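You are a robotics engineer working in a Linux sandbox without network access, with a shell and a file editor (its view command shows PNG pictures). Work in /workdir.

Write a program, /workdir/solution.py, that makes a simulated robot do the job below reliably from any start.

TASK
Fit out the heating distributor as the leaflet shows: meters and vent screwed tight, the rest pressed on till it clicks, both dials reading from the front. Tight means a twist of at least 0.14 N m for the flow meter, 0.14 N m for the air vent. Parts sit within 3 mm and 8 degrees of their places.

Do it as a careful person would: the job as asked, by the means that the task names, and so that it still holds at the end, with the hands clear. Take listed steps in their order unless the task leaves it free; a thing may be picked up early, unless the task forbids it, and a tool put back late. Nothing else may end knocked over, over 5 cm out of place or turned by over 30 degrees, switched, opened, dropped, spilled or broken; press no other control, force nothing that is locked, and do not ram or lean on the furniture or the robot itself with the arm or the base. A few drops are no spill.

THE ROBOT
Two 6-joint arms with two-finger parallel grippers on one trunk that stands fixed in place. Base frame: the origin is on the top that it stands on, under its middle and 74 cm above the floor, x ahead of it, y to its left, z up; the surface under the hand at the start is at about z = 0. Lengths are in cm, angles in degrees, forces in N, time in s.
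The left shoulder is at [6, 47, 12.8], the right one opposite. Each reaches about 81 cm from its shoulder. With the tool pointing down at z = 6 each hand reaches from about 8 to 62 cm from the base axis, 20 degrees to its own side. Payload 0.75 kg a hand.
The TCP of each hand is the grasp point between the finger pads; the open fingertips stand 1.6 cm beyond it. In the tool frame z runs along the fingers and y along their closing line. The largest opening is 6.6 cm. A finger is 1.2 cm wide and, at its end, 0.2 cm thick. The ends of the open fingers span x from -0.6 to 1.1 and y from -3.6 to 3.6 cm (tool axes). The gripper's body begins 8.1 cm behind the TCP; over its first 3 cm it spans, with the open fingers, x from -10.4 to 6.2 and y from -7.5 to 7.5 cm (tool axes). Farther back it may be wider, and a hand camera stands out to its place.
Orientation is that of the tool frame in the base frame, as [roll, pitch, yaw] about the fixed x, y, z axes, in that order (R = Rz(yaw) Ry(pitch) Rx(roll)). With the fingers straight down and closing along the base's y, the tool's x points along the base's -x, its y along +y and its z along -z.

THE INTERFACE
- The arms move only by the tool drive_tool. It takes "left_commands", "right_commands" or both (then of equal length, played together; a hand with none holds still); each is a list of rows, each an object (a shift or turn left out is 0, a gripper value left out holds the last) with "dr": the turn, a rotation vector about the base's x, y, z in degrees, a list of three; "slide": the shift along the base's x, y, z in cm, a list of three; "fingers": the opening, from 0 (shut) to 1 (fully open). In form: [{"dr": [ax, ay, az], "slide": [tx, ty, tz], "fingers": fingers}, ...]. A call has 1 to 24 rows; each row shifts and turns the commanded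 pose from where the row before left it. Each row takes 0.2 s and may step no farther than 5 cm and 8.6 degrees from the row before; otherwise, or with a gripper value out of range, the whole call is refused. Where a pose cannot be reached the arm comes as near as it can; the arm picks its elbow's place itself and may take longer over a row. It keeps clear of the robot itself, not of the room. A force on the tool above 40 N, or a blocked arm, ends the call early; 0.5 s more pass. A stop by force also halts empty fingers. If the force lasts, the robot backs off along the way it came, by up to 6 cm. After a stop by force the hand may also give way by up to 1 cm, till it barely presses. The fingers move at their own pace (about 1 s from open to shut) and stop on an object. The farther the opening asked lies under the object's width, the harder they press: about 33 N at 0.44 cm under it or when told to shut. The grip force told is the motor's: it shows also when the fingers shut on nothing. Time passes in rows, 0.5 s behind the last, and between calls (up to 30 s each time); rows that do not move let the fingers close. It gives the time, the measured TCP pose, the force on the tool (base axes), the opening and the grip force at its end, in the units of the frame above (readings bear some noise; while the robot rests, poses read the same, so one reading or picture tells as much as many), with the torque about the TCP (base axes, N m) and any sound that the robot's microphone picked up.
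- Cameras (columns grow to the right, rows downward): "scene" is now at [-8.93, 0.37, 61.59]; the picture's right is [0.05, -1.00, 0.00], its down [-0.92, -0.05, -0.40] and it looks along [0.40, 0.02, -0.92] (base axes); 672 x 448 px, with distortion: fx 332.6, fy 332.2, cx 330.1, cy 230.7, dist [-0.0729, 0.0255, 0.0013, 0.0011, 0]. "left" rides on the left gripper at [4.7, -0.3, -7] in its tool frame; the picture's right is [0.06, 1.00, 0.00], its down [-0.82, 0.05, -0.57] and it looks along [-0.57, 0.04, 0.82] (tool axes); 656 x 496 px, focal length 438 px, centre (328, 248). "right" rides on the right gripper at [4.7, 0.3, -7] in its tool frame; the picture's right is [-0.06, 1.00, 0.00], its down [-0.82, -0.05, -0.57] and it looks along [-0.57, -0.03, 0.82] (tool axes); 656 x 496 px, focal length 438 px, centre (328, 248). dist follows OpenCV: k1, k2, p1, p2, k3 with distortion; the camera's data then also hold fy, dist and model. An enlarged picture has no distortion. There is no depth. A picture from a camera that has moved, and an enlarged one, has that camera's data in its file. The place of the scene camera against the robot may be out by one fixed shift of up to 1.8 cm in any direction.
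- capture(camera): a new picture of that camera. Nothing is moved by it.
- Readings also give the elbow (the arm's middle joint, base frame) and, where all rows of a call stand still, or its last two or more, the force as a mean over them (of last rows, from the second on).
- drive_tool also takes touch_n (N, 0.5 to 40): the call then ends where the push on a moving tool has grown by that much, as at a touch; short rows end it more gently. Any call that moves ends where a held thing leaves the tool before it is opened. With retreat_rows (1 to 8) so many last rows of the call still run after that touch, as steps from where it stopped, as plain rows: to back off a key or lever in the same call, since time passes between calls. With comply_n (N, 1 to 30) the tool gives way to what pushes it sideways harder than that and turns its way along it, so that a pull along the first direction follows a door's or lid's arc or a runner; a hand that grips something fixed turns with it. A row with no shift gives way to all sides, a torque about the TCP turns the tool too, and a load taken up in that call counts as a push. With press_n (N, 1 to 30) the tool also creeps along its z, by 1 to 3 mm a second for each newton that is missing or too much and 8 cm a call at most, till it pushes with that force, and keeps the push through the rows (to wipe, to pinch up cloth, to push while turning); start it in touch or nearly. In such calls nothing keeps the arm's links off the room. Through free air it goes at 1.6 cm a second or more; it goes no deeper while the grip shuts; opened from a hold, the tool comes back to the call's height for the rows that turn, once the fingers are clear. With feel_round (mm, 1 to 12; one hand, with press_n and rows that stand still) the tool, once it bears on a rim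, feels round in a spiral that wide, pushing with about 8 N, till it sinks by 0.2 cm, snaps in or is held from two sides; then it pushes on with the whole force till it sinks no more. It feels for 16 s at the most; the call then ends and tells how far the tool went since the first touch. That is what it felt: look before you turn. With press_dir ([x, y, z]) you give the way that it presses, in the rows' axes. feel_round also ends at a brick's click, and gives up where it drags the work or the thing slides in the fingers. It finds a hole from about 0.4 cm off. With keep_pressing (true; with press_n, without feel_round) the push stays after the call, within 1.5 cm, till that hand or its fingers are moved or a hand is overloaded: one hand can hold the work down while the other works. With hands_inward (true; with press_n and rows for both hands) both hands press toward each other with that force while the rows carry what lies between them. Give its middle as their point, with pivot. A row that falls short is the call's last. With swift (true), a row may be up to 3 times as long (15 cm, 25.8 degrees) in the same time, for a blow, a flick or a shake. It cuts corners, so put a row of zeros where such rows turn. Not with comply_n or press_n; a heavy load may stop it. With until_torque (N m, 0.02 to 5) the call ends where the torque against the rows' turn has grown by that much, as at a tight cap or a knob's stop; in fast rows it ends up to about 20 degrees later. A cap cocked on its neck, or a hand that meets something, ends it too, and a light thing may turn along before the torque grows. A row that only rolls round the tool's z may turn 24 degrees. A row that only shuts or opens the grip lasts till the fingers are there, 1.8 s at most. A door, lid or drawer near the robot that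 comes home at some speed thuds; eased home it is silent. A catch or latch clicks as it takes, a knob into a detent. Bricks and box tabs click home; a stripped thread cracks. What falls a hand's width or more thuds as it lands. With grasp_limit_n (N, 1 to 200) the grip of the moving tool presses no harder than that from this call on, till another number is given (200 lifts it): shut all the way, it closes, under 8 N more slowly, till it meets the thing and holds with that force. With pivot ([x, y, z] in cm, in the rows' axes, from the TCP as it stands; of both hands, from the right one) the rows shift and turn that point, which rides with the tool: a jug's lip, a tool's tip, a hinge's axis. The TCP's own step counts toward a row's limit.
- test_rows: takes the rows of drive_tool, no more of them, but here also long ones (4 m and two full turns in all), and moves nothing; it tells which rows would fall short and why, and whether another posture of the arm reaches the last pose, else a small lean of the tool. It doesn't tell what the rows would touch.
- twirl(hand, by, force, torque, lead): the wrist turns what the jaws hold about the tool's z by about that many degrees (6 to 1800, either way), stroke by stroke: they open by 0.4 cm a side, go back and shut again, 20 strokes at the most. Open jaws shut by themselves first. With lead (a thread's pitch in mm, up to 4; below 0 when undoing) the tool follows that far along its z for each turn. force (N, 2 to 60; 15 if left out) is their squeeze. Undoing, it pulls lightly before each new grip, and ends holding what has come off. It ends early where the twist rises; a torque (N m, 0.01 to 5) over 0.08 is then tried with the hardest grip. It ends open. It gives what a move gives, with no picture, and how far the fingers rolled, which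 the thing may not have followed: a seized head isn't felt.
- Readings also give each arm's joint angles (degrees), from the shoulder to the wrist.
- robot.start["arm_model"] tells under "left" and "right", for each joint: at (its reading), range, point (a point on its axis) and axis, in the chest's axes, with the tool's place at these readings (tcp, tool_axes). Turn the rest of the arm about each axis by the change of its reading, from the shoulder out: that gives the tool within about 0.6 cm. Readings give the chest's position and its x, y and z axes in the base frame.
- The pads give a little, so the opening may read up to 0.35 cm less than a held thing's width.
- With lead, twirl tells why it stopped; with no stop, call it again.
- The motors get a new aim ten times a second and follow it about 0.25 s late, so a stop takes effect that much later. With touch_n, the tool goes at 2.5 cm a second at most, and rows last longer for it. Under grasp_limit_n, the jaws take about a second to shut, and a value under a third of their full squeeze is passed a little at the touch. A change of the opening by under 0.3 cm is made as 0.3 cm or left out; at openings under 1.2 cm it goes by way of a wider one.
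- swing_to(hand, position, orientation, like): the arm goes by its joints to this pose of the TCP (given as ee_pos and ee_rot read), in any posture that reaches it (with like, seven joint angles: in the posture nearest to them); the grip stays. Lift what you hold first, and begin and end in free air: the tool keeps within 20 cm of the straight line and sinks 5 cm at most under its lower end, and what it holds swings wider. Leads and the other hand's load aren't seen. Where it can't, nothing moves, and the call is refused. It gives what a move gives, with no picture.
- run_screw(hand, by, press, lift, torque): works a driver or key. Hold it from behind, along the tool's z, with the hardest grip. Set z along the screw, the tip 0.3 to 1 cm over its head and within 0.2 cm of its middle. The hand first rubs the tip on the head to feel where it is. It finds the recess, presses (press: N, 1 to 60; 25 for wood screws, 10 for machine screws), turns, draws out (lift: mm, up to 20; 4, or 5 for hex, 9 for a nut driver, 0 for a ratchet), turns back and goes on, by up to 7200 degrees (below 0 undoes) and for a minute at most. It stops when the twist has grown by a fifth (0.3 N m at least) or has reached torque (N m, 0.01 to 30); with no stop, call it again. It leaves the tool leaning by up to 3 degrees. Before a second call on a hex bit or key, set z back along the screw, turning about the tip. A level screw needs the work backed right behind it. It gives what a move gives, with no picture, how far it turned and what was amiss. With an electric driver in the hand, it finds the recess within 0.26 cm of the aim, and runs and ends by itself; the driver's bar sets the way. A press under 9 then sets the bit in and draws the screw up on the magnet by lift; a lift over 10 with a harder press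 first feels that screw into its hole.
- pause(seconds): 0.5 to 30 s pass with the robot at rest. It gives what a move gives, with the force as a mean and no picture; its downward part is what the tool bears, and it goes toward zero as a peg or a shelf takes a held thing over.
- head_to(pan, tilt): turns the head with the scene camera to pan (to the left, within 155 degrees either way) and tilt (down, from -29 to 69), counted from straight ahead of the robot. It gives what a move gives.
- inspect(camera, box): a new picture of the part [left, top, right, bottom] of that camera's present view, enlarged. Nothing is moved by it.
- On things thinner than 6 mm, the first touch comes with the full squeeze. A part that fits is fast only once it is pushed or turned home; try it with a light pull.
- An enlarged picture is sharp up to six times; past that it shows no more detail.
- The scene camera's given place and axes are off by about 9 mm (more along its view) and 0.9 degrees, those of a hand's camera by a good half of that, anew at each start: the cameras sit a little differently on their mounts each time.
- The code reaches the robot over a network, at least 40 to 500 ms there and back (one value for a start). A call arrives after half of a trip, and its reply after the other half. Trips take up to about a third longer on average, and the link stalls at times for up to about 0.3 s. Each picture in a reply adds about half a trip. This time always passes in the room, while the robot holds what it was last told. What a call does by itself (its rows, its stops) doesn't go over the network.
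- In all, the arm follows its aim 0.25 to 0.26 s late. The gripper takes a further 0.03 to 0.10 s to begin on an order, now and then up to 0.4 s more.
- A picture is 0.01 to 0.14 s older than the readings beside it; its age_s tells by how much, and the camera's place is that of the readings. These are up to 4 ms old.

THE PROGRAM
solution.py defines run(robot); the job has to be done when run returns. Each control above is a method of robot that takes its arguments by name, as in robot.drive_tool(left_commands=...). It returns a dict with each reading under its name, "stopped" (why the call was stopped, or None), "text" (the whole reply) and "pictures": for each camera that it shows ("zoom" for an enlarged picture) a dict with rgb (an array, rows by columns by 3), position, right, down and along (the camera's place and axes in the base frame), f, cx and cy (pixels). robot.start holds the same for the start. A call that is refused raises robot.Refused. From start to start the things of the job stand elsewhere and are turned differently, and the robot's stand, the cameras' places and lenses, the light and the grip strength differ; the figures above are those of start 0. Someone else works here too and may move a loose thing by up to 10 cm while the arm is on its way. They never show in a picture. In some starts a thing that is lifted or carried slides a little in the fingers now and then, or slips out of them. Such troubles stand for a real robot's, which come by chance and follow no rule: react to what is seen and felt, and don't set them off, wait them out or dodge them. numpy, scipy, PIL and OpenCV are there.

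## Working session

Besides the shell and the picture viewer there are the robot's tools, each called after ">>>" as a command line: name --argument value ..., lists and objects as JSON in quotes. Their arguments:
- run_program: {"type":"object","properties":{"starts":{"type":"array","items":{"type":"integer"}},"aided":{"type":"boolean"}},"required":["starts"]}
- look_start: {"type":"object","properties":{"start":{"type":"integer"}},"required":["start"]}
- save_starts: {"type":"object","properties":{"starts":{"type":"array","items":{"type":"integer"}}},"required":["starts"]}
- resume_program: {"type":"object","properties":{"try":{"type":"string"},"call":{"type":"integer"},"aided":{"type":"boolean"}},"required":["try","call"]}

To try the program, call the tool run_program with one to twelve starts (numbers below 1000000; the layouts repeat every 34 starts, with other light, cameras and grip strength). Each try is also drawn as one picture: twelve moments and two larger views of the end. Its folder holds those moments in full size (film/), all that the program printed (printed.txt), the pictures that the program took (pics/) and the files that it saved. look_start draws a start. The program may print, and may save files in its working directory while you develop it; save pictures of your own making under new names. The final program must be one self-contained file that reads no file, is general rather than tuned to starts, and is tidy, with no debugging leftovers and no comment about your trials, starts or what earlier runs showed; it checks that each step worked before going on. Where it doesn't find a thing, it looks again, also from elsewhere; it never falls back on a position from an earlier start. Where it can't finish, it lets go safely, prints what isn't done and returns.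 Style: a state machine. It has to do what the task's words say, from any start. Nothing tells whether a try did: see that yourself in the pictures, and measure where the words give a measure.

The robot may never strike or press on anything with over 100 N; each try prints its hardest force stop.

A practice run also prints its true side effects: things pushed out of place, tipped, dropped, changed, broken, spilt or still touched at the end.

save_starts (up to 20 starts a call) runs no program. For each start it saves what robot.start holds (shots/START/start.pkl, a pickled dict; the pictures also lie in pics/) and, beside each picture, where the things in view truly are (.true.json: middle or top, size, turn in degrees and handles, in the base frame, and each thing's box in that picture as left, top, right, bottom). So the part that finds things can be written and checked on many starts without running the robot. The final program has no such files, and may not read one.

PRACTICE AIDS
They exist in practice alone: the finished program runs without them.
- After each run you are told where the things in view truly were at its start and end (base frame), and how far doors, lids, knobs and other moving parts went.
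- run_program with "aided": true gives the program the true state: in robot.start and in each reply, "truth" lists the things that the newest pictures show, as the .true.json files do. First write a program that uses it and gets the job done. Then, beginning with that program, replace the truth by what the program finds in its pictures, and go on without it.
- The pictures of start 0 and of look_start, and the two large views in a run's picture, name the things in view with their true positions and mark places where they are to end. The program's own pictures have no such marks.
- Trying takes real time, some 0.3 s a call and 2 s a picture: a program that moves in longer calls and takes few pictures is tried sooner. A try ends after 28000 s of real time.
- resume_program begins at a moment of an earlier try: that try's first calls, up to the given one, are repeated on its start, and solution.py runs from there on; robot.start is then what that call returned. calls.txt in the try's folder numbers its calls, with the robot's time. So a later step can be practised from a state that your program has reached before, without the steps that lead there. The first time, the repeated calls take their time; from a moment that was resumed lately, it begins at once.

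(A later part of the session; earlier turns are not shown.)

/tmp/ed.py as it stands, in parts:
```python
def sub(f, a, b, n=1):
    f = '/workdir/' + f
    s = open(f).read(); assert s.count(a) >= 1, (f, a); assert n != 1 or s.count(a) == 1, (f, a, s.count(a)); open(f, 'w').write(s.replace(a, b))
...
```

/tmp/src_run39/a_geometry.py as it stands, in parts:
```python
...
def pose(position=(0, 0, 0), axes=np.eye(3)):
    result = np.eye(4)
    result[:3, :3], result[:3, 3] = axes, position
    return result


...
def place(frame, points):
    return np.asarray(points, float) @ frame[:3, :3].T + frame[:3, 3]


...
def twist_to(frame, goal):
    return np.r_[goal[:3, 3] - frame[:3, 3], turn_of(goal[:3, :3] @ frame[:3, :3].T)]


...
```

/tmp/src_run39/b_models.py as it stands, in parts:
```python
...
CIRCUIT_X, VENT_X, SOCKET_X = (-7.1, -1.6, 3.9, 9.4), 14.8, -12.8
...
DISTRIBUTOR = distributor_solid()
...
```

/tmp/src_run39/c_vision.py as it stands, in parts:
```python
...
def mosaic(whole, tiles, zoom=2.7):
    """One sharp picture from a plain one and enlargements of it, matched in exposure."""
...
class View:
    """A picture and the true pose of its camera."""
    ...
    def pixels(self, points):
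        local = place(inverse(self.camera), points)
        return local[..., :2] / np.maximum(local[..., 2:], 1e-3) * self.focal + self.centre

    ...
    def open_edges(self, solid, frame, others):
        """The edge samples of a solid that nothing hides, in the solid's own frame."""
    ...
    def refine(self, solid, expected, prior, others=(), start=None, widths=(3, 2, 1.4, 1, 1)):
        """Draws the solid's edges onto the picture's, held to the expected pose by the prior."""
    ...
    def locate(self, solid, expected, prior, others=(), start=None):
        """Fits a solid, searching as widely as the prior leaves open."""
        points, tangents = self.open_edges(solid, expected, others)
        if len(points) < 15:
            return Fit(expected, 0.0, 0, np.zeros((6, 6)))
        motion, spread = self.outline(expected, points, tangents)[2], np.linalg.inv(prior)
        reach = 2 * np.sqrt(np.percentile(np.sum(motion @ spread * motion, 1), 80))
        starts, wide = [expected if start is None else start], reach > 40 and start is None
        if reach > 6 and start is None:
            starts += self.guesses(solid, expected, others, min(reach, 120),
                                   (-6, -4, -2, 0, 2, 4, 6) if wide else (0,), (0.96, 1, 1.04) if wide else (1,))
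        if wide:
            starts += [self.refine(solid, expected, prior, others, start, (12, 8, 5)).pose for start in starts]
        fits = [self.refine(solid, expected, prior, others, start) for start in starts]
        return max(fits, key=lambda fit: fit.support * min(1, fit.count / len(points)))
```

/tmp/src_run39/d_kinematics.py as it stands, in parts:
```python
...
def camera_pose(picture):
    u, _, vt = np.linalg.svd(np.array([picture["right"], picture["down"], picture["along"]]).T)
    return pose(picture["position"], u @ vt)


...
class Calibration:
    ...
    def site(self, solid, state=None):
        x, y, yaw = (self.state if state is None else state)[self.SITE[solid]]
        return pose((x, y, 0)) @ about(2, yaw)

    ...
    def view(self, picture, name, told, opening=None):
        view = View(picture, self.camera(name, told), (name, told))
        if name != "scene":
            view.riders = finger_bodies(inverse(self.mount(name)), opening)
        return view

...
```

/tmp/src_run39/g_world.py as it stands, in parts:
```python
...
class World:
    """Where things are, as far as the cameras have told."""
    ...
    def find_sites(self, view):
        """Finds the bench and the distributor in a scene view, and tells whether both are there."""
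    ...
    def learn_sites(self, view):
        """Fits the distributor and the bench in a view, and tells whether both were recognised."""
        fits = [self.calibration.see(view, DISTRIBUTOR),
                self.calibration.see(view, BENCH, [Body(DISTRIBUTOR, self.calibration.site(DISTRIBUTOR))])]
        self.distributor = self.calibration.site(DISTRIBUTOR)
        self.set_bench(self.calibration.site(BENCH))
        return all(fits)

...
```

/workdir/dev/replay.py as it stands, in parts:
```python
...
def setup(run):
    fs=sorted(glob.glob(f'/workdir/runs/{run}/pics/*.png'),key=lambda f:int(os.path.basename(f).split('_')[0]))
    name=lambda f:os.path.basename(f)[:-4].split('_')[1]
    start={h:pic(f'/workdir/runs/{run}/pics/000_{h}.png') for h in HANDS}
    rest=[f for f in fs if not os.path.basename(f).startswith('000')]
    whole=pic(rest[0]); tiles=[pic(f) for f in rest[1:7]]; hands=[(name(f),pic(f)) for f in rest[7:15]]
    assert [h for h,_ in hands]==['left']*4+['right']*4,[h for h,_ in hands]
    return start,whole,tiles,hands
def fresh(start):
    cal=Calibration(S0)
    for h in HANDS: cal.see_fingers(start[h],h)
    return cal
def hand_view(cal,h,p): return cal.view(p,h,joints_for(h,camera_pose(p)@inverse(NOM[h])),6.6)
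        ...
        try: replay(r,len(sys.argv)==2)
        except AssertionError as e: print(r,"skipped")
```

```bash
cd /workdir/dev; sed -i 's/except AssertionError as e/except (AssertionError,FileNotFoundError,IndexError) as e/' replay.py; cat > t_255.py <<'E'
from replay import *
start,whole,tiles,hands=setup(sys.argv[1]); cal=fresh(start); W=World(cal)
scene=cal.view(mosaic(whole,tiles),'scene',camera_pose(whole)); W.find_sites(scene)
h,p=hands[int(sys.argv[2])]; v=hand_view(cal,h,p)
ref=View.refine
def spy(self,solid,expected,prior,others=(),start=None,widths=(3,2,1.4,1,1)):
    r=ref(self,solid,expected,prior,others,start,widths)
    if solid is DISTRIBUTOR: print(widths,'start',twist_to(expected,start).round(1),'->',twist_to(expected,r.pose).round(1),round(r.support,2),r.count)
    return r
View.refine=spy
g=View.guesses
def spy2(self,solid,frame,others,reach,*a):
    print('reach',reach); return g(self,solid,frame,others,reach,*a)
View.guesses=spy2
img=v.rgb.copy()
pts,_=v.open_edges(DISTRIBUTOR,cal.site(DISTRIBUTOR),())
for q in v.pixels(place(cal.site(DISTRIBUTOR),pts)): cv2.circle(img,tuple(int(x) for x in q),1,(255,0,0),-1)
W.learn_sites(v)
pts,_=v.open_edges(DISTRIBUTOR,cal.site(DISTRIBUTOR),())
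for q in v.pixels(place(cal.site(DISTRIBUTOR),pts)): cv2.circle(img,tuple(int(x) for x in q),1,(0,255,0),-1)
cv2.imwrite('/tmp/m.png',np.hstack([v.rgb,img])[...,::-1])
E
python3 t_255.py 041_start255 0
```

```text
reach 120
(12, 8, 5) start [0. 0. 0. 0. 0. 0.] -> [-1.  -0.7 -1.3  0.8  3.5  2.6] 0.88 1401
(12, 8, 5) start [-1.1 -0.9 -1.  -1.   3.6  2.2] -> [-0.9 -1.  -1.9  1.   3.4  3.2] 0.89 1397
(12, 8, 5) start [-1.  -0.7 -1.1 -0.3  2.7  0.6] -> [-0.9 -0.9 -1.9  1.4  3.5  3. ] 0.9 1393
(12, 8, 5) start [-1.3 -0.8 -1.1 -1.1  5.   3.8] -> [-0.9 -0.9 -1.9  0.9  3.8  3.4] 0.89 1394
(3, 2, 1.4, 1, 1) start [0. 0. 0. 0. 0. 0.] -> [-0.   0.4  0.3  2.1 -1.8 -0.5] 0.2 1404
(3, 2, 1.4, 1, 1) start [-1.1 -0.9 -1.  -1.   3.6  2.2] -> [-1.  -0.4 -1.6  3.4  4.4  2.4] 0.59 1378
(3, 2, 1.4, 1, 1) start [-1.  -0.7 -1.1 -0.3  2.7  0.6] -> [-1.  -0.4 -1.6  3.4  4.4  2.4] 0.59 1373
(3, 2, 1.4, 1, 1) start [-1.3 -0.8 -1.1 -1.1  5.   3.8] -> [-1.3 -1.  -1.7 -1.5  5.6  3.1] 0.32 1368
(3, 2, 1.4, 1, 1) start [-1.  -0.7 -1.3  0.8  3.5  2.6] -> [-1.  -0.4 -1.6  3.4  4.4  2.4] 0.58 1372
(3, 2, 1.4, 1, 1) start [-0.9 -1.  -1.9  1.   3.4  3.2] -> [-1.  -0.4 -1.6  3.4  4.4  2.4] 0.58 1374
(3, 2, 1.4, 1, 1) start [-0.9 -0.9 -1.9  1.4  3.5  3. ] -> [-1.  -0.4 -1.6  3.4  4.4  2.4] 0.58 1372
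(3, 2, 1.4, 1, 1) start [-0.9 -0.9 -1.9  0.9  3.8  3.4] -> [-1.  -0.4 -1.6  3.4  4.4  2.4] 0.58 1374
reach 8.46589109276683
```

View /tmp/m.png

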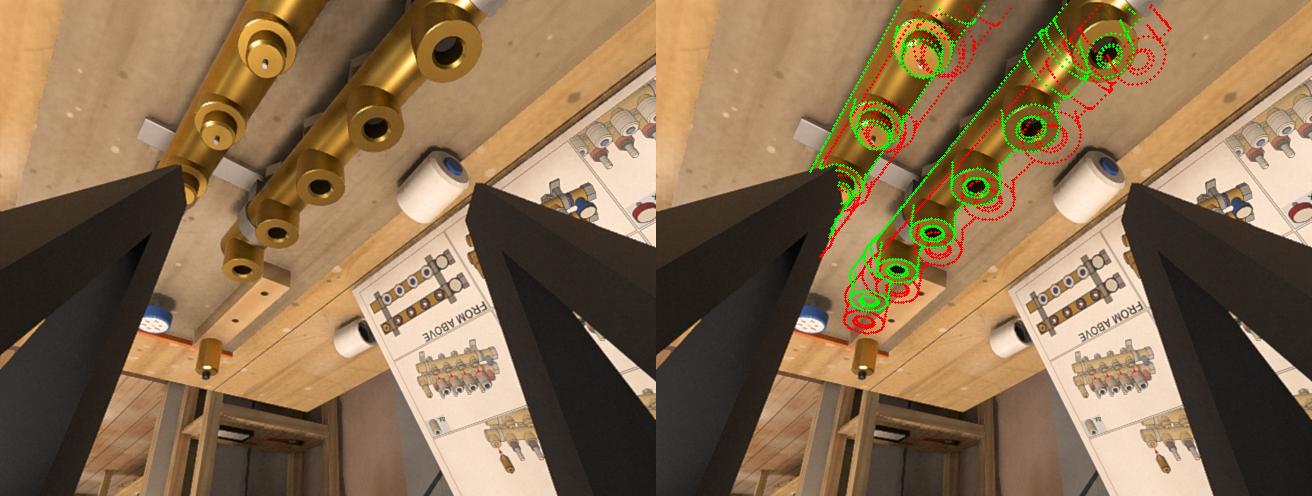

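```bash
cd /workdir; grep -n "class Solid" -A42 src/b_models.py | head -90; grep -n "^DISTRIBUTOR\b\|^DISTRIBUTOR =\|PORTS\|VALVES\|5\.5" src/b_models.py | head -20
```

```text
24:STANDS = [box((-20, 5.5), (-5.5, 5.5), (0, 3))]
72:DISTRIBUTOR = distributor_solid()
```

```bash
cd /workdir; sed -n 1,100p src/b_models.py; grep -n "^class Solid" -A30 src/a_geometry.py; grep -n "\.locate(" src/*.py
```

```text
# -------------------------------------------------------------------- models

FULL_OPENING, FINGERTIP = 6.6, 1.55
FINGER_CORNERS = np.array([(-0.1, 0, 1.55), (0.8, 0, 1.55), (-0.1, 0.15, 1.55), (0.8, 0.15, 1.55),
                           (-2.2, 0.45, -4.7), (1.9, 0.45, -4.7), (-2.2, 0.9, -4.7), (1.9, 3.6, -4.7)])
KNUCKLE_CORNERS = np.array([(2.15, 0.4, -4.1), (2.15, 3.5, -4.1), (2.75, 0.45, -4.6), (2.75, 4.0, -4.6),
                            (2.75, 0.45, -8.1), (2.75, 4.2, -8.1), (1.2, 0.45, -8.1), (1.2, 4.2, -8.1),
                            (1.2, 0.4, -4.1), (1.2, 3.5, -4.1)])
FINGER_BLOCKS = {side: [Block(corners * [1, side, 1]) for corners in (FINGER_CORNERS, KNUCKLE_CORNERS)]
                 for side in (1, -1)}
OPEN_FINGER_EDGES = Wire([(np.multiply(a, [1, side, 1]), np.multiply(b, [1, side, 1]))
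                          for side in (1, -1) for a, b in [((0.77, 3.263, 1.538), (-0.07, 3.263, 1.538)),
                                                           ((-0.128, 3.27, 1.447), (-1.51, 3.596, -3.0)),
                                                           ((0.972, 3.237, 1.428), (1.896, 5.059, -3.0))]], 0.06)


HAND_BLOCKS = [box((-3.2, 3.2), (-7.5, 7.5), (-12, -8.1)),      # the rails that the fingers run on
               box((-10.4, 0), (-3.2, 3.2), (-14, -8.1)),       # a bracket
               box((2.8, 7.0), (-2.8, 2.8), (-11, -5.8)),       # the camera
               box((-3.5, 3.5), (-3.5, 3.5), (-23, -12))]       # the wrist

# The robot's stands: the post of the head and the two arms' bases.
POST = box((-14, 2.5), (-2.5, 2.5), (0, 70))
STANDS = [box((-20, 5.5), (-5.5, 5.5), (0, 3))]
for _y in (47, -47):
    STANDS += [Block([(x, _y + y, z) for x, y in ((16.2, 6), (10, 12), (-20, 12), (16.2, -6), (10, -12), (-20, -12))
                      for z in (0, 2.5)]), box((-20, 13), (_y - 7.5, _y + 7.5), (0, 16))]


# The robot keeps these points of a hand, and their mirror images, out of a cone round the base of its arm.
GUARDED_ON_FINGER = np.array([(0.3, 0, 0.3), (2.3, 2.7, -3.7), (1.2, 4.0, -8.9), (-2.2, 2.4, -3.2)])
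GUARDED_ON_BODY = np.array([(-2.8, 5.0, -11.1), (3.9, 2.8, -8.4), (-5.8, 0.3, -12.2)])
CONE_RADIUS, CONE_TAPER = 12.76, 0.2


def finger_bodies(tool, opening):
    return [Body(block, tool @ pose(Y * side * opening / 2)) for side in (1, -1) for block in FINGER_BLOCKS[side]]


# The distributor's frame: x along the bars away from the dials, y toward the red bar, z from the table.
BAR_Y, BAR_Z, PORT_TOP, VALVE_SHOULDER, SOCKET_TOP = 3.6, 5.8, 9.08, 8.08, 9.8
CIRCUIT_X, VENT_X, SOCKET_X = (-7.1, -1.6, 3.9, 9.4), 14.8, -12.8


def painted(paint, *corners):
    return [(radius, height, paint) for radius, height in corners]


def drum(paint, radius, low, high):
    return painted(paint, (0, low), (radius, low), (radius, high), (0, high))


def distributor_solid():
    pieces, rough = [], []
    for y, colour in ((BAR_Y, "red"), (-BAR_Y, "blue")):
        bar = (0, y, BAR_Z)
        pieces.append((bar, X, [(1.7, -14.48, "brass"), (1.7, -11.48, colour), (1.7, -10.8, "brass"),
                                (1.7, 16.33, "brass"), (0, 16.33, "brass")]))
        pieces += [(bar, X, drum("grey", 1.87, x - 0.68, x + 0.68)) for x in (-9.79, 12.1)]
        pieces.append(((SOCKET_X, y, 0), Z, painted(colour, (1.1, BAR_Z), (1.1, SOCKET_TOP), (0.58, SOCKET_TOP),
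                                                    (0.43, SOCKET_TOP - 0.12), (0, SOCKET_TOP - 0.12))))
        rough.append((bar, X, drum("grey", 2.1, -16.4, -14.55)))
    port = painted("brass", (1.59, BAR_Z), (1.59, PORT_TOP), (0.84, PORT_TOP), (0.69, PORT_TOP - 0.15),
                   (0, PORT_TOP - 0.15))
    valve = painted("brass", (1.48, BAR_Z), (1.48, VALVE_SHOULDER), (1.0, VALVE_SHOULDER), (1.0, 9.12),
                    (0.85, 9.28), (0, 9.28))
    pieces += [((x, BAR_Y, 0), Z, port) for x in (*CIRCUIT_X, VENT_X)]
    pieces += [((x, -BAR_Y, 0), Z, valve) for x in CIRCUIT_X]
    return Lathe(pieces, rough, spacing=0.25)


DISTRIBUTOR = distributor_solid()
DISTRIBUTOR_FEET = [box((-11, 13.3), (-5, 5), (0, 4.5)),
                    *(box((x - 1.1, x + 1.1), (-7.3, 7.3), (0, 1.5)) for x in (-9.79, 12.1))]
DISTRIBUTOR_MARKS = ([((x, y, BAR_Z + 0.8), "brass", 1) for x in np.arange(-8, 16.5, 2) for y in (BAR_Y, -BAR_Y)]
                     + [((SOCKET_X, BAR_Y, 9), "red", 5), ((SOCKET_X, -BAR_Y, 9), "blue", 5)])

# The bench is the board with its rails and racks. Its frame lies on the table under the
# board's middle, with x toward the leaflet.
BOARD_TOP, BOARD_HALF = 1.2, np.array([14.8, 43.05])
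RACK_X, RAIL_Y, RAIL_TOP = 9.47, 42.68, 1.9
BENCH = framework([box((-14.8, 14.8), (-43.05, 43.05), (0, BOARD_TOP)),
                   box((-14.8, 14.8), (42.3, 43.05), (BOARD_TOP, RAIL_TOP)),
                   box((-14.8, 14.8), (-43.05, -42.3), (BOARD_TOP, RAIL_TOP)),
                   box((7.78, 11.16), (19.73, 40.55), (BOARD_TOP, 2.65)),
                   box((7.78, 11.16), (-39.53, -21.0), (BOARD_TOP, 3.48))], 0.5)
BENCH_MARKS = [((x, y, RAIL_TOP), "orange", 1) for x in np.linspace(-14.4, 14.4, 17) for y in (RAIL_Y, -RAIL_Y)]
TABLE_LOW, TABLE_HIGH = np.array([-42, -60]), np.array([40, 60])

# The leaflet leans back on a wedge behind the board. Its frame lies where its face would meet the table.
SLOPE, LEAFLET_HALF = np.tan(np.radians(30)), 21.05
LEAFLET = Block([(x, side * LEAFLET_HALF, z) for side in (1, -1)
                 for x, z in ((0.3, 0), (0.3, 0.5), (26.2 * SLOPE, 26.2), (17, 26.2), (17, 0))])
LEAFLET_STEPS = [box((z * SLOPE + 0.1, 17), (-LEAFLET_HALF, LEAFLET_HALF), (0, z + 0.4)) for z in np.arange(0, 26, 0.4)]
LEAFLET_CORNERS = [(z * SLOPE, side * LEAFLET_HALF, z) for side, z in ((1, 16), (1, 0.5), (-1, 0.5), (-1, 16))]
LEAFLET_EDGES = Wire(zip(LEAFLET_CORNERS, LEAFLET_CORNERS[1:]), 0.4)
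LEAFLET_MARKS = [mark for white, inset in ((1, 0.5), (-1, -0.5)) for mark in
                 [((0.3 + inset, y, 0.5), "white", white) for y in range(-20, 21, 4)]
                 + [((z * SLOPE, side * (LEAFLET_HALF - inset), z), "white", 2 * white)
                    for z in (3, 8) for side in (1, -1)]]
src/d_kinematics.py:140:        fit = view.locate(solid, expected, prior, others, start)
src/g_world.py:83:        fit = view.locate(BENCH, guess, certainty([1, 1, 0.01, 0.05, 0.05, 1]), self.bodies())
src/g_world.py:90:        self.leaflet = view.locate(LEAFLET_EDGES, guess, prior, self.occluders()).pose
src/g_world.py:188:        fit = view.locate(solid, frame, certainty(spread, axes, pivot - frame[:3, 3]), others)
```

```bash
cd /workdir/dev; python3 - <<'E'
from ed import *
sub('src/c_vision.py','''        return max(fits, key=lambda fit: fit.support * min(1, fit.count / len(points)))
''','''        best = max(fits, key=lambda fit: fit.support * min(1, fit.count / len(points)))
        if wide and solid is DISTRIBUTOR:
            # The circuits are alike, so that the edges also fit fairly well a circuit or two off.
            fits = [self.refine(solid, expected, prior, others, best.pose @ pose(X * CIRCUIT_PITCH * circuits))
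                    for circuits in (-2, -1, 1, 2)]
            best = max([best, *(fit for fit in fits if fit.count > 0.5 * best.count)], key=lambda fit: fit.support)
        return best
''')
sub('src/b_models.py','''CIRCUIT_X, VENT_X, SOCKET_X = (-7.1, -1.6, 3.9, 9.4), 14.8, -12.8''','''CIRCUIT_PITCH, VENT_X, SOCKET_X = 5.5, 14.8, -12.8
CIRCUIT_X = tuple(-7.1 + CIRCUIT_PITCH * index for index in range(4))''')
E
cd ..; ./mk.sh; cd dev; head -20 lib.py; python3 t_255.py 041_start255 0 | tail -6;  python3 replay.py 041_start255
```

```text
import sys,glob,pickle,time,json
sys.path.insert(0,'/workdir')
for _f in sorted(glob.glob('/workdir/src/*.py')): exec(compile(open(_f).read(),_f,'exec'))
from mont import mont
np.set_printoptions(precision=2,suppress=True,linewidth=170)
def draw(v,solid,T,others=(),img=None,scale=1,col=(0,255,0)):
    P,_=v.open_edges(solid,T,others); uv=v.pixels(place(T,P))
    if img is None: img=cv2.resize(v.rgb,None,fx=scale,fy=scale,interpolation=cv2.INTER_CUBIC)
    for u in (uv+0.5)*scale-0.5: cv2.circle(img,(int(u[0]*16),int(u[1]*16)),12,col,-1,cv2.LINE_AA,4)
    return img
def oldview(cal,pic):
    if pic['cam']=='scene': told=camera_pose(pic); return View(pic,cal.camera('scene',told)),told
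    h=pic['hand']; q=joints_for(h,pose(pic['tp'],pic['tR']))
    return View(pic,cal.camera(h,q),finger_bodies(tool_at(h,q+cal.offsets(h)),pic['w'])),q
def bundle(make,p,free,items,widths,reg=1.0):
    """items: [view,pose,prior,expected,others]"""
    for sg in widths:
        S=make(p); Ss=[make({**p,k:p[k]+1e-7}) for k in free]
        A=np.eye(len(free))*reg; b=np.zeros(len(free)); scs=[]
        for it in items:
(3, 2, 1.4, 1, 1) start [-0.9 -0.9 -1.9  0.9  3.8  3.4] -> [-1.  -0.4 -1.6  3.4  4.4  2.4] 0.58 1374
(3, 2, 1.4, 1, 1) start [-1.3 10.5 -0.9  3.4  4.4  2.4] -> [-1.4 10.5 -0.9  3.1  4.6  2.3] 0.7 984
(3, 2, 1.4, 1, 1) start [-1.2  5.1 -1.2  3.4  4.4  2.4] -> [-1.2  5.1 -1.2  3.4  4.5  2.4] 0.76 1167
(3, 2, 1.4, 1, 1) start [-0.9 -5.9 -1.9  3.4  4.4  2.4] -> [-0.9 -6.2 -1.9  2.2  4.5  2.1] 0.46 1362
(3, 2, 1.4, 1, 1) start [ -0.7 -11.4  -2.2   3.4   4.4   2.4] -> [ -0.8 -11.8  -2.1   1.5   5.2   1.9] 0.38 1172
reach 8.22994699611342
['D86/1948', 'B77/1268'] [ 31.6   3.8 -90.6  32.6   3.1  -0.6]
left ['D76/1167', 'B63/387'] [ 32.9   5.8 -90.4  33.9   5.1  -0.4] [-0.9 -0.  -0.4  1.4 -4.8  1.4] [-1.9 -1.3  0.3 -0.1 -0.2 -0.1]
left ['D80/1278', 'B-'] [ 33.2   5.5 -90.7  34.2   4.8  -0.8] [-0.7  0.4 -0.7  1.2 -5.3  2. ] [-1.8 -1.5  0.4 -0.1 -0.1  0.2]
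left ['D73/1054', 'B-'] [ 33.2   5.7 -91.   34.2   5.   -1. ] [-0.5  0.3 -0.6  1.  -5.1  2.5] [-2.2 -1.4  0.4 -0.1  0.   0.4]
left ['D74/278', 'B67/367'] [ 33.    5.6 -90.8  34.    4.9  -0.8] [-0.7  0.2 -0.6  1.  -5.2  2.1] [-1.9 -1.3  0.3 -0.1 -0.1  0.2]
right ['D74/1327', 'B56/405'] [ 32.3   5.2 -91.6  33.3   4.5  -1.6] [-2.4 -0.1 -0.3  2.5  2.3  4.3] [-2.1 -0.7 -0.1 -0.1  0.3  1. ]
right ['D74/1739', 'B-'] [ 32.2   5.1 -91.8  33.2   4.4  -1.8] [-2.4 -0.3 -0.1  2.7  2.5  4.4] [-2.1 -0.5 -0.1 -0.1  0.4  1.1]
right ['D78/981', 'B65/108'] [ 32.2   5.1 -91.8  33.1   4.4  -1.8] [-2.3 -0.4  0.3  2.7  2.1  4.5] [-2.1 -0.5 -0.1 -0.1  0.4  1.2]
right ['D-', 'B71/398'] [ 32.2   5.1 -91.8  33.2   4.4  -1.8] [-2.4 -0.4  0.3  2.7  2.1  4.4] [-2.1 -0.5 -0.1 -0.1  0.4  1.1]
041_start255 D86/1948 B77/1268 D76/1167 B63/387 D80/1278 B- D73/1054 B- D74/278 B67/367 D74/1327 B56/405 D74/1739 B- D78/981 B65/108 D- B71/398 D86/1948 B77/1268 moved [ 0.6  1.3 -1.3] scene [-2.2 -0.6 -0.1 -0.2  0.4  1.1]
```

```bash
cd /workdir; sed -n 1,240p src/i_job.py
```

```text
# ------------------------------------------------------------------- the job

PARKED = {hand: pose((26, SHOULDER[hand][1], 26)) @ POINTING_DOWN for hand in HANDS}
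FIRM_GRIP, LIGHT_GRIP = 200, 7      # N
SCREW_GRIP = 26                     # N; this grip slips at a twist that is tight but safe
TIGHT = 0.23                        # N m as read: the 0.14 asked for, and the wrist's own friction
LEAD, THREAD = 0.15 / 360, 1080     # cm for each degree, and degrees until a thread is home
PECKS = [(0, 0, 0)] * 3 + [0.09 * about(2, spin)[:3, 0] for spin in (0, 180, 90, 270)]
MOST_SETBACKS = 20                  # for one seat, since a part of its kind last went home
# Where each hand looks when a part is missing: a point on its own side, and the spin and the lean of the hand.
TOUR = (((46, 44), 0, 0), ((47, 26), 0, 0), ((43, 7), 0, 0), ((24, 8), 0, 0), ((10, 22), 0, 0), ((28, 30), 0, 0),
        ((30, 52), 0, 0), ((47, 44), 160, 0), ((49, 24), 160, -12), ((48, 9), 160, -22), ((30, 30), 160, 0))


class Job:
    """The state machine. Each state is a method that returns the next one."""

    def __init__(self, robot):
        self.robot = robot
        self.calibration = Calibration(robot.start)
        self.world = World(self.calibration)
        self.arms = {hand: Arm(robot, hand, self.calibration) for hand in HANDS}
        self.arm = self.arms["left"]        # the one at work; the other is parked
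        self.task = None                    # the kind and the seat that are being worked on
        self.plan = self.part = self.stance = None
        self.grasp = None                   # the tool's pose in the frame of the part that it holds
        self.stroke = None                  # the grasp and the run of spins that a part is turned with
        self.setbacks = Counter()
        self.searched = set()               # the kinds that the whole table has been searched for

    def run(self):
        state = self.get_bearings
        while state:
            try:
                self.heed_pops()
                state = state()
            except (Mishap, self.robot.Refused, ValueError, IndexError) as mishap:
                state = self.after(state, mishap)

    def after(self, state, mishap):
        print(f"{state.__name__}: {mishap}")
        self.setbacks[self.task] += 1
        if self.setbacks[self.task] > MOST_SETBACKS + 4:
            return self.report if state == self.finish else self.finish
        if self.stance and self.stance.tool is not None:
            self.world.shunned.append(self.stance.tool)
            if isinstance(mishap, Blocked) and state in (self.approach, self.pick, self.carry):
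                self.world.barred.append(self.stance.tool)
        if self.task is None:
            return self.get_bearings
        return self.come_away if isinstance(mishap, Missed) else self.recover

    def heed_pops(self):
        """What has popped off under the hand is no longer home."""
        clipped = [part for part in self.world.parts if part.home and part.kind not in THREADED]
        if self.arm.clicks < 0 and clipped:
            min(clipped, key=lambda part: length((self.world.pose_of(part) - self.arm.tool)[:2, 3])).home = False
        self.arm.clicks = max(self.arm.clicks, 0)

    # ---- means

    def travel(self, goal, opening=None):
        """Takes the hand and what it holds over everything else to a pose."""
        arm = self.arm
        points = [body_points(), finger_points(max(arm.opening, opening or 0))[::2]]
        if self.grasp is not None:
            points.append(place(inverse(self.grasp), self.part.kind.solid.skin(1.0)))
        terrain = self.world.terrain([self.part] if self.grasp is not None else [])
        for _ in range(3):
            path = way(arm.hand, arm.joints, goal, np.vstack(points), terrain)
            arm.follow(path, opening)
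            if arm.miss(tool_at(arm.hand, path[-1])) < 4:
                return
        raise Blocked(f"the {arm.hand} hand doesn't get to its goal")

    def park(self):
        if self.arm.miss(PARKED[self.arm.hand]) > 4:
            self.travel(PARKED[self.arm.hand])

    def use(self, hand):
        if hand != self.arm.hand:
            self.park()
            self.arm = self.arms[hand]

    def look(self):
        view = self.arm.look()
        self.follow_part()
        self.world.prepare(view)
        return view

    def scene(self, pan=0):
        """A sharp view of the whole table from the head."""
        self.robot.head_to(pan=pan, tilt=62)
        whole = self.robot.capture(camera="scene")["pictures"]["scene"]
        tiles = [self.robot.inspect(camera="scene", box=[left, top, left + 224, top + 149])["pictures"]["zoom"]
                 for top in (80, 229) for left in (0, 224, 448)]
        return self.calibration.view(mosaic(whole, tiles), "scene", camera_pose(whole))

    def survey(self):
        """Takes stock of the whole table from the head."""
        self.park()
        view = self.scene()
        if not self.world.prepare(view):
            self.calibration.loosen(DISTRIBUTOR, 2)
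            self.world.prepare(view)
        self.world.follow_bench(view)
        self.world.survey(view)

    def is_holding(self):
        return self.grasp is not None and self.arm.opening > 0.35

    def check_hold(self, view, slack):
        """Sees how the part lies in the fingers, and tells whether that shows. It may have slid by `slack` cm."""
        arm, part = self.arm, self.part
        if not self.is_holding():
            raise Mishap(f"the {part.kind.name} isn't between the fingers")
        frame = self.world.spot_held(view, part, arm.tool, self.grasp, slack)
        if frame is not None:
            self.grasp = squared_up(inverse(frame) @ arm.tool)
            self.follow_part()
        return frame is not None

    def follow_part(self):
        if self.grasp is not None and self.part.seat is None:
            self.part.pose = self.arm.tool @ inverse(self.grasp)

    def close_on(self, goal, frame, force):
        """Takes hold of the part, whose pose is `frame`, with the tool at the goal."""
        arm, kind = self.arm, self.part.kind
        if arm.miss(goal) > 4:
            arm.settle(backed_off(goal, 3), 0.25, upright=0.4)
        if arm.miss(goal) > 1:
            arm.glide(backed_off(goal, 0.9))
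            arm.glide(goal, pace=0.4)
        arm.settle(goal, 0.6, 1)
        if arm.miss(goal) > 0.6:
            raise Blocked("something is in the fingers' way")
        arm.settle(goal, 0.13)
        tool = arm.tool
        arm.fingers(0, grasp_limit_n=force)
        if not 2 * (kind.neck or kind.radius) - 0.45 < arm.opening < 2 * kind.radius + 0.15:
            raise Missed(f"the fingers didn't close on the {kind.name}")
        self.grasp = squared_up(inverse(frame) @ tool)
        if self.part.seat is None:
            self.grasp[1, 3] = 0

    def draw_off(self, goal, frame):
        """Lifts the part from its seat, with a grip too light to pull what is under it along if that will do."""
        arm, part = self.arm, self.part
        self.close_on(goal, frame, LIGHT_GRIP * (1 + part.tugs))
        part.seat, part.tugs = None, part.tugs + 1
        arm.glide(shifted(arm.tool, (part.kind.mouth + 0.4) * Z), pace=0.15, free=False)
        self.check_hold(self.look(), 0.5)
        if self.world.seat_at(part.kind, part.pose)[1] < part.kind.mouth:
            raise Mishap(f"the {part.kind.name} sticks on its seat")
        part.balked, part.tugs, self.grasp[1, 3] = False, 0, 0
        arm.fingers(0, grasp_limit_n=FIRM_GRIP)

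    def let_go(self, seat=None):
        """Opens the hand, backs off and looks."""
        arm, part = self.arm, self.part
        frame, part.seat = arm.tool @ inverse(self.grasp), seat
        part.pose = tidied(part.kind, frame) if seat is None else inverse(self.world.distributor) @ frame
        if seat is not None:
            part.pose[2, 3] -= min(rise_of(part), 0)
        self.grasp = None
        arm.fingers(self.stance.opening)
        arm.glide(backed_off(arm.tool, 1.5), backed_off(arm.tool, STAND_OFF))
        return self.look()

    def back_off(self):
        """Opens the empty hand and draws it back from the part."""
        if self.part in self.world.parts:
            self.arm.fingers(max(self.arm.opening, 2 * self.part.kind.radius + 0.8))
            self.arm.glide(backed_off(self.arm.tool, 5), pace=0.5)

    def over_seat(self, rise):
        """The tool's pose with the held part square over its seat, spun as the stance has it."""
        seat = self.plan.seat
        spin = bearing(seat[:3, :3].T @ self.stance.tool[:3, 1]) - 90
        return seat @ pose(Z * rise) @ about(2, spin) @ self.grasp

    def offset(self):
        """Where the held part is, as seen from its seat."""
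        return (inverse(self.plan.seat) @ self.arm.tool @ inverse(self.grasp))[:3, 3]

    def bear_down(self, goal, forces, enough):
        """Pushes on the part over its seat, harder and harder, until that is enough."""
        for force in forces:
            with suppress(Overload):
                self.arm.push(goal, -force * Z, place(self.plan.seat, self.part.kind.grip.height * Z))
            if enough():
                break

    def check_seated(self, view):
        """Looks at a part that was let go on its seat, and tells whether it may still be about."""
        seen = self.world.spot(view, self.part, SEATED, afresh=True)
        self.setbacks[self.task] += self.part.seat is None
        return seen or not self.world.is_gone(view, self.part)

    def come_to(self, tool):
        """Hovers over the seated part and looks at it. Gives the view if the part is in its seat."""
        self.travel(backed_off(tool, STAND_OFF - 2), self.stance.opening)
        view = self.look()
        return view if self.check_seated(view) and self.part.seat is not None else None

    def sweep(self, frame, grasp, start, end, lead=0.0, **options):
        """Spins the hand about a part's axis."""
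        spins = line(start, end, 7.4)[1:]
        self.arm.follow([joints_toward(self.arm.hand, frame @ pose(Z * lead * (spin - start)) @ about(2, spin) @ grasp)
                         for spin in spins], **options)

    def misturn(self, view):
        """By how much the seated dial has to be turned to read from the front, or None."""
        frame = faced(view, self.part.kind, self.world.pose_of(self.part))
        return None if frame is None else wrap(bearing(self.plan.seat[:3, 0]) - bearing(frame[:3, 0]))

    def open_tasks(self):
        """The seats that are to be filled next: those of the first kind in the leaflet that has any left."""
        world = self.world
        tasks = [(kind, index) for kind in KINDS for index in range(len(kind.seats))
                 if world.is_ready(kind, index) and not world.is_home(kind, index)
                 and self.setbacks[kind, index] <= MOST_SETBACKS]
        return [task for task in tasks if task[0] is tasks[0][0]]

    def next_task(self, tasks, stray):
        """For a stray part the seat that it was tried in least; else one begun, or the farthest from the supply."""
        world = self.world
        if stray:
            return min((task for task in tasks if task[0] is stray.kind), default=(stray.kind, stray.seat),
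                       key=lambda task: (stray.refused.count(task[1]), world.seated(*task) not in (None, stray)))
        begun = [task for task in tasks if world.seated(*task)] or [task for task in tasks if task == self.task]
        if begun:
            return begun[0]
        supply = SHOULDER["left" if sum(part.pose[1, 3] for part in world.loose(tasks[0][0])) > 0 else "right"]
        return max(tasks, key=lambda task: length(world.seat(*task)[:3, 3] - supply))

    # ---- states

    def get_bearings(self):
```

```bash
cd /workdir; sed -n 269,620p src/i_job.py
```

```text
    def choose(self):
        """Takes up the next seat in the leaflet's order, and the part that is easiest to bring there."""
        world = self.world
        for arm in self.arms.values():
            arm.clicks = 0
        if self.task and world.is_home(*self.task):
            for index in range(len(self.task[0].seats)):
                self.setbacks[self.task[0], index] = 0
        tasks, stray = self.open_tasks(), next(filter(world.is_astray, world.parts), None)
        if not tasks and not stray:
            return self.finish
        self.task = kind, index = self.next_task(tasks, stray)
        seated = world.seated(kind, index)
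        parts = [stray or seated] if stray or seated else world.loose(kind)
        if not parts or not (stray or seated) and world.missing(kind) > 0 and kind not in self.searched:
            return self.search
        fetch = bool(stray or not seated)
        self.plan = Plan(world, kind, index, fetch, aside=fetch and seated not in (None, stray))
        stances = {part: self.plan.best_pick(part, self.arms) for part in parts}
        self.part = min(parts, key=lambda part: min(stances[part].cost, 99) - part.trust - world.urgency(part)
                        + world.mismatch(part, index))
        self.stance, (dragging, _) = stances[self.part], self.plan.best_drag(self.part, self.arms)
        if dragging.cost < self.stance.cost:
            self.stance = dragging
            return self.drag
        if np.isinf(self.stance.cost):
            return self.make_room
        if fetch:
            return self.approach
        return self.turn if kind in TURNED else self.press_on_top

    def search(self):
        """Looks for the missing parts from the head, and then with the hands from all over the table."""
        world, kind = self.world, self.task[0]
        self.survey()
        sides = list(zip(HANDS, (1, -1)))[::1 if kind in (METER, *HOOPS) else -1]
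        for (hand, side), ((x, y), spin, lean) in itertools.product(sides, TOUR):
            if world.missing(kind) <= 0:
                return self.choose
            self.use(hand)
            self.travel(looking_at(hand, (x, side * y, 1), 30, side * spin, lean), FULL_OPENING)
            world.fill_in(self.look())
        self.searched.add(kind)
        if not world.loose(kind):
            world.blanks.clear()
            self.setbacks[self.task] += 5
        return self.choose

    def make_room(self):
        """Looks closely at a part that the hands can't get at, and takes up a loose one that lies in the way."""
        world, part = self.world, self.part
        self.setbacks[self.task] += 2
        middle = world.middle_of(part)
        self.use(min(HANDS, key=lambda hand: length(middle - SHOULDER[hand])))
        self.travel(looking_at(self.arm.hand, middle, 24, 50 * np.sin(self.setbacks[self.task])), FULL_OPENING)
        view = self.look()
        if not world.spot(view, part, ROUGHLY, afresh=True):
            return self.lost
        world.check_neighbours(view, part)
        if np.isinf(self.plan.best_pick(part, self.arms).cost):
            for other in world.neighbours(part, 9):
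                plan = Plan(world, other.kind, 0, fetch=True, aside=True)
                stance = plan.best_pick(other, self.arms)
                if np.isfinite(stance.cost):
                    self.plan, self.part, self.stance = plan, other, stance
                    return self.approach
        return self.choose

    def drag(self):
        """Puts the shut fingertips into a hoop and draws it over the ground to where it can be picked up."""
        self.use(self.stance.hand)
        arm, part = self.arm, self.part
        self.setbacks[self.task] += 1
        for _ in range(2):
            self.travel(backed_off(self.stance.tool, STAND_OFF), self.stance.opening)
            if not self.world.spot(self.look(), part, ROUGHLY, afresh=True):
                return self.lost
            self.stance, shift = self.plan.best_drag(part, {arm.hand: arm})
            if np.isinf(self.stance.cost):
                raise Mishap(f"no way to drag this {part.kind.name}")
        goal = self.stance.tool
        self.travel(backed_off(shifted(goal, Z), 2), 0)
        arm.settle(shifted(goal, 0.8 * Z), 0.12)
        with suppress(Overload):
            arm.glide(goal, pace=0.2, free=False)
            arm.glide(shifted(goal, shift), pace=0.2, free=False)
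            part.pose = shifted(part.pose, 0.85 * shift)
        arm.glide(shifted(arm.tool, 2 * Z), pace=0.3)
        return self.come_away

    def approach(self):
        """Hovers over the part and looks at it from near by."""
        for inertia in (0.4, 1.5, 4, 8):
            self.use(self.stance.hand)
            self.travel(backed_off(self.stance.tool, STAND_OFF), self.stance.opening)
            view = self.look()
            if not self.world.spot(view, self.part, ROUGHLY, afresh=True):
                self.world.shunned.append(self.stance.tool)
                return self.lost
            self.world.check_neighbours(view, self.part)
            self.stance = self.plan.best_pick(self.part, self.arms, inertia)
            if np.isinf(self.stance.cost):
                break
            if self.stance.hand == self.arm.hand and self.arm.miss(backed_off(self.stance.tool, STAND_OFF)) < 2:
                return self.pick
        raise Mishap(f"no way to take hold of this {self.part.kind.name}")

    def lost(self):
        """Gives up a part that isn't where it was thought to be, and looks for it near by and from the head."""
        world, kind = self.world, self.part.kind
        world.forget(self.part)
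        self.part = None
        self.setbacks[self.task] += 0.7
        world.fill_in(self.look())
        if world.missing(kind) > 0:
            self.survey()
        return self.choose

    def pick(self):
        """Takes hold of the part and lifts it. One that slides far in the fingers is set down again."""
        arm, world, part = self.arm, self.world, self.part
        before = world.grasp_frame(part)
        arm.glide(backed_off(self.stance.tool, STAND_OFF - 1), backed_off(self.stance.tool, 3),
                  opening=self.stance.opening)
        view, grip = self.look(), part.kind.grip.height * Z
        seen = world.spot(view, part, NEARLY) or world.spot(view, part, ROUGHLY, afresh=True)
        frame = world.grasp_frame(part)
        if not seen or length(place(frame - before, grip)) > 1.5 or angle(frame[:3, 2], before[:3, 2]) > 15:
            raise Mishap(f"the {part.kind.name} isn't where it was")
        change = pose(place(frame, grip), turn_between(before[:3, 2], frame[:3, 2])) @ pose(-place(before, grip))
        was_loose, lift = part.seat is None, max(3, part.kind.entry - 1)
        if was_loose:
            self.close_on(change @ self.stance.tool, frame, FIRM_GRIP)
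        else:
            self.draw_off(change @ self.stance.tool, frame)
        arm.glide(shifted(arm.tool, lift * Z), pace=0.5)
        view, expected = self.look(), world.middle_of(part)
        self.check_hold(view, 0.2)
        slid = expected[2] - world.middle_of(part)[2]
        if was_loose and slid > 1.5:
            self.stance = self.stance._replace(tool=shifted(arm.tool, min(slid - lift, 0) * Z))
            return self.set_down
        return self.carry

    def carry(self):
        """Brings the held part over its seat, or over a place on the table to take it anew from."""
        kind, seen = self.part.kind, True
        allowed = self.task in self.open_tasks() and not self.plan.aside
        for attempt in range(4):
            stance, is_seat = self.plan.best_drop(self.part, self.arm, self.grasp, allowed)
            if np.isinf(stance.cost):
                break
            self.stance, over = stance, shifted(stance.tool, Z * (kind.entry + 1.5 if is_seat else 2.5))
            if attempt and self.arm.miss(over) < 1.5:
                if is_seat and not seen and self.setbacks[self.task] < 3:
                    break
                return self.perch if is_seat else self.set_down
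            self.travel(over)
            seen = self.check_hold(self.look(), 0.35)
        return self.put_away

    def put_away(self):
        """Brings a part that can't go on as it is held over some bare place."""
        self.setbacks[self.task] += 1
        self.stance = self.plan.any_drop(self.part, self.arm, self.grasp)
        self.travel(shifted(self.stance.tool, 2.5 * Z))
        return self.set_down

    def set_down(self):
        goal = self.stance.tool
        self.arm.glide(shifted(goal, 0.6 * Z))
        self.arm.settle(shifted(goal, 0.5 * Z), 0.2, 2)
        self.arm.glide(shifted(goal, -0.2 * Z), pace=0.2, free=False)
        self.setbacks[self.task] += 0.6
        return self.choose if self.world.spot(self.let_go(), self.part, ROUGHLY, afresh=True) else self.lost

    def perch(self):
        """Lowers the held part into its seat, lifting it and aiming again if it lands on the rim."""
        def is_in():
            return self.offset()[2] < kind.perch

        arm, kind = self.arm, self.part.kind
        if self.offset()[2] > kind.entry:
            arm.settle(self.over_seat(kind.entry + 0.6), 0.25, upright=0.4)
        for aside in PECKS:
            arm.glide(shifted(self.over_seat(kind.mouth + 0.45), aside))
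            self.check_hold(self.look(), 0.15)
            if arm.clicks < 0:
                raise Mishap(f"something has popped off under the {kind.name}")
            arm.settle(shifted(self.over_seat(kind.mouth + 0.3), aside), 0.08, upright=0.35)
            with suppress(Overload):
                arm.glide(shifted(self.over_seat(kind.mouth - 0.65), aside), pace=0.2, free=False)
                if self.offset()[2] < kind.mouth - (0.05 if kind.tread else 0.2):
                    arm.glide(self.over_seat(kind.perch - 0.55), pace=0.2, free=False)
                    if not is_in():
                        self.bear_down(self.over_seat(kind.perch - 0.3), (2, 4, 7, 11) if kind.tread else (2, 4), is_in)
            if is_in():
                self.check_hold(self.look(), 0.15)
                if self.offset()[2] < kind.perch + 0.15 or arm.clicked:
                    break
        else:
            raise Mishap(f"the {kind.name} doesn't go into its seat")
        if arm.clicked and kind.tread or self.plan.finishing[arm.hand][nearest_lean(self.grasp)] < self.plan.regrasp:
            return self.press
        return self.choose if self.check_seated(self.let_go(self.plan.index)) else self.lost

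    def press(self):
        """Pushes the held part straight down until it clicks, as hard as the grip allows."""
        arm = self.arm
        self.bear_down(self.over_seat(0.05), (6, 11, 16, 19), lambda: arm.clicked or self.offset()[2] < -0.25)
        if self.offset()[2] > self.part.kind.mouth:
            raise Mishap(f"the {self.part.kind.name} has come out of its seat")
        return self.pressed(self.let_go(self.plan.index))

    def press_on_top(self):
        """Pushes a part that rests in its seat home with the fingertips."""
        part, kind = self.part, self.part.kind
        self.use(self.stance.hand)
        arm = self.arm
        if not self.come_to(shifted(on_top(kind, self.plan.seat, self.stance.tool), rise_of(part) * Z)):
            return self.lost if part.seat is not None else self.choose
        goal = on_top(kind, self.plan.seat, self.stance.tool)
        rise = max(rise_of(part), 0) + kind.radius * np.sin(np.radians(angle(part.pose[:3, 2], Z)))
        over = shifted(goal, max(rise + 0.5, kind.mouth + 0.4 - kind.tread[1]) * Z)
        for _ in range(3):
            arm.glide(shifted(over, 0.5 * Z), opening=2 * kind.tread[0])
            arm.settle(over, 0.12, upright=0.4)
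            arm.glide(shifted(goal, -0.2 * Z), pace=0.2, free=False)
            if arm.tool[2, 3] - goal[2, 3] < rise + 0.55:
                break
        self.bear_down(goal, range(12, 33 if part.seat in part.refused else 25, 4), lambda: arm.clicked)
        part.home = arm.clicked
        if not part.home:
            part.balked, part.refused = kind is ACTUATOR or part.seat in part.refused, (*part.refused, part.seat)
            self.world.shunned.append(self.stance.tool)
        arm.glide(shifted(arm.tool, Z), backed_off(goal, STAND_OFF), pace=0.5)
        arm.fingers(self.stance.opening)
        part.pose = pose(kind.seats[part.seat])
        return self.pressed(self.look())

    def pressed(self, view):
        """A part is home if it has clicked and isn't seen to stand proud."""
        part, seen = self.part, self.check_seated(view)
        part.home = self.arm.clicked and part.seat is not None and rise_of(part) < 0.45
        if not part.home:
            self.setbacks[self.task] += 1.5
        return self.choose if seen or part.home else self.lost

    def turn(self):
        """Prepares to turn a part that rests in its seat."""
        hand, grasp, spins, opening = self.plan.best_stroke(self.part)
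        self.use(hand)
        self.stroke = grasp, spins
        self.stance = Stance(0, hand, self.world.grasp_frame(self.part) @ about(2, spins[0]) @ grasp, opening)
        return self.screw if self.part.kind in THREADED else self.face

    def screw(self):
        """Screws the part in stroke by stroke, until the fingers slip on it at a tight twist."""
        arm, part, (grasp, spins) = self.arm, self.part, self.stroke
        if not self.come_to(self.stance.tool):
            return self.lost if part.seat is not None else self.choose
        rise, tight = np.clip(rise_of(part), 0, part.kind.perch), 0
        while tight < 2:
            if part.turned > 2.5 * THREAD:
                part.turned = 0
                raise Mishap(f"the {part.kind.name} doesn't get tight")
            frame, spin = self.plan.seat @ pose(Z * rise), spins[0]
            self.close_on(frame @ about(2, spin) @ grasp, frame, SCREW_GRIP + 6 * (part.turned > 1.4 * THREAD))
            held = about(2, -spin) @ inverse(frame) @ arm.tool
            while spin > spins[-1] and tight < 2:
                step = min(20 if tight else 30 if part.turned > THREAD - 130 else 80, spin - spins[-1])
                self.sweep(self.plan.seat @ pose(Z * (rise - 0.1)), held, spin, spin - step, LEAD, free=False)
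                spin, rise, part.turned = spin - step, max(rise - LEAD * step, 0), part.turned + step
                tight = tight + 1 if arm.torque[2] > TIGHT else 0
                if length(self.offset()[:2]) > 0.28:
                    break
            if tight < 2:
                self.grasp = None
                arm.fingers(self.stance.opening)
                self.sweep(self.plan.seat @ pose(Z * rise), grasp, spin, spins[0])
                self.look()
        self.check_seated(self.let_go(part.seat))
        part.home = part.seat is not None and rise_of(part) < (0.45 if part.turned > 0.7 * THREAD else 0.3)
        if not part.home:
            raise Mishap(f"the {part.kind.name} is tight but not home")
        return self.choose

    def face(self):
        """Turns a dial in its socket until it reads from the front, and keeps hold of it."""
        arm, part, (grasp, spins) = self.arm, self.part, self.stroke
        middle, half = spins.mean(), np.ptp(spins) / 2
        spin = middle
        for _ in range(8 + int(90 / half)):
            view = self.come_to(self.world.grasp_frame(part) @ about(2, spin) @ grasp)
            if not view:
                return self.lost if part.seat is not None else self.choose
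            wrong = self.misturn(view)
            if wrong is None:
                spin = middle + half * (0.6 if spin <= middle else -0.6)
                continue
            step = np.clip(wrong, -2 * half, 2 * half)
            start = np.clip(middle - step / 2, middle - half, middle + half)
            frame = self.world.grasp_frame(part)
            self.sweep(frame, backed_off(grasp, STAND_OFF - 2), spin, start)
            self.close_on(frame @ about(2, start) @ grasp, frame, FIRM_GRIP)
            held, spin = about(2, -start) @ inverse(frame) @ arm.tool, start + step
            self.sweep(frame, held, start, spin, free=False)
            part.pose = inverse(self.world.distributor) @ arm.tool @ inverse(self.grasp)
            rest, seen = wrong - step, self.misturn(self.look())
            if abs(wrong) < 5 or abs(rest) < 4 and seen is not None and abs(seen - rest) < 5:
                self.stance = self.stance._replace(tool=frame @ about(2, rest) @ inverse(frame) @ arm.tool)
                return self.press
            self.let_go(part.seat)
        part.balked = True
        raise Mishap(f"the {part.kind.name} can't be turned to the front")

    def recover(self):
        """Gets the hand clear after a mishap, and takes stock."""
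        arm, part = self.arm, self.part
        if not self.is_holding():
            dropped, self.grasp = self.grasp is not None and part.seat is None, None
            self.back_off()
            if dropped:
                return self.lost
            if self.setbacks[self.task] > 4:
                self.survey()
            return self.choose
        self.check_hold(self.look(), 0.5)
        frame = arm.tool @ inverse(self.grasp)
        seat, rise = self.world.seat_at(part.kind, frame)
        if rise < (part.kind.mouth if part.balked else part.kind.perch + 0.15):
            view = self.let_go(seat)
            return self.pressed(view) if part.kind.tread else self.choose
        part.pose, part.seat, part.balked = frame, None, False
        arm.glide(shifted(arm.tool, Z * max(1, part.kind.entry + 1 - rise)), pace=0.5)
        self.check_hold(self.look(), 0.5)
        return self.carry if self.setbacks[self.task] % 4 < 3 else self.put_away

    def come_away(self):
        """Backs off from a part that the fingers have missed or dragged, and looks whether it is there."""
        self.back_off()
        return self.choose if self.world.spot(self.look(), self.part, ROUGHLY, afresh=True) else self.lost

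    def finish(self):
        """Sets down what is still held and takes both hands clear."""
        if self.is_holding():
            if self.part.seat is None:
                self.put_away()
                self.arm.glide(self.stance.tool, pace=0.2, free=False)
            self.let_go(self.part.seat)
        self.park()
        return self.report
```

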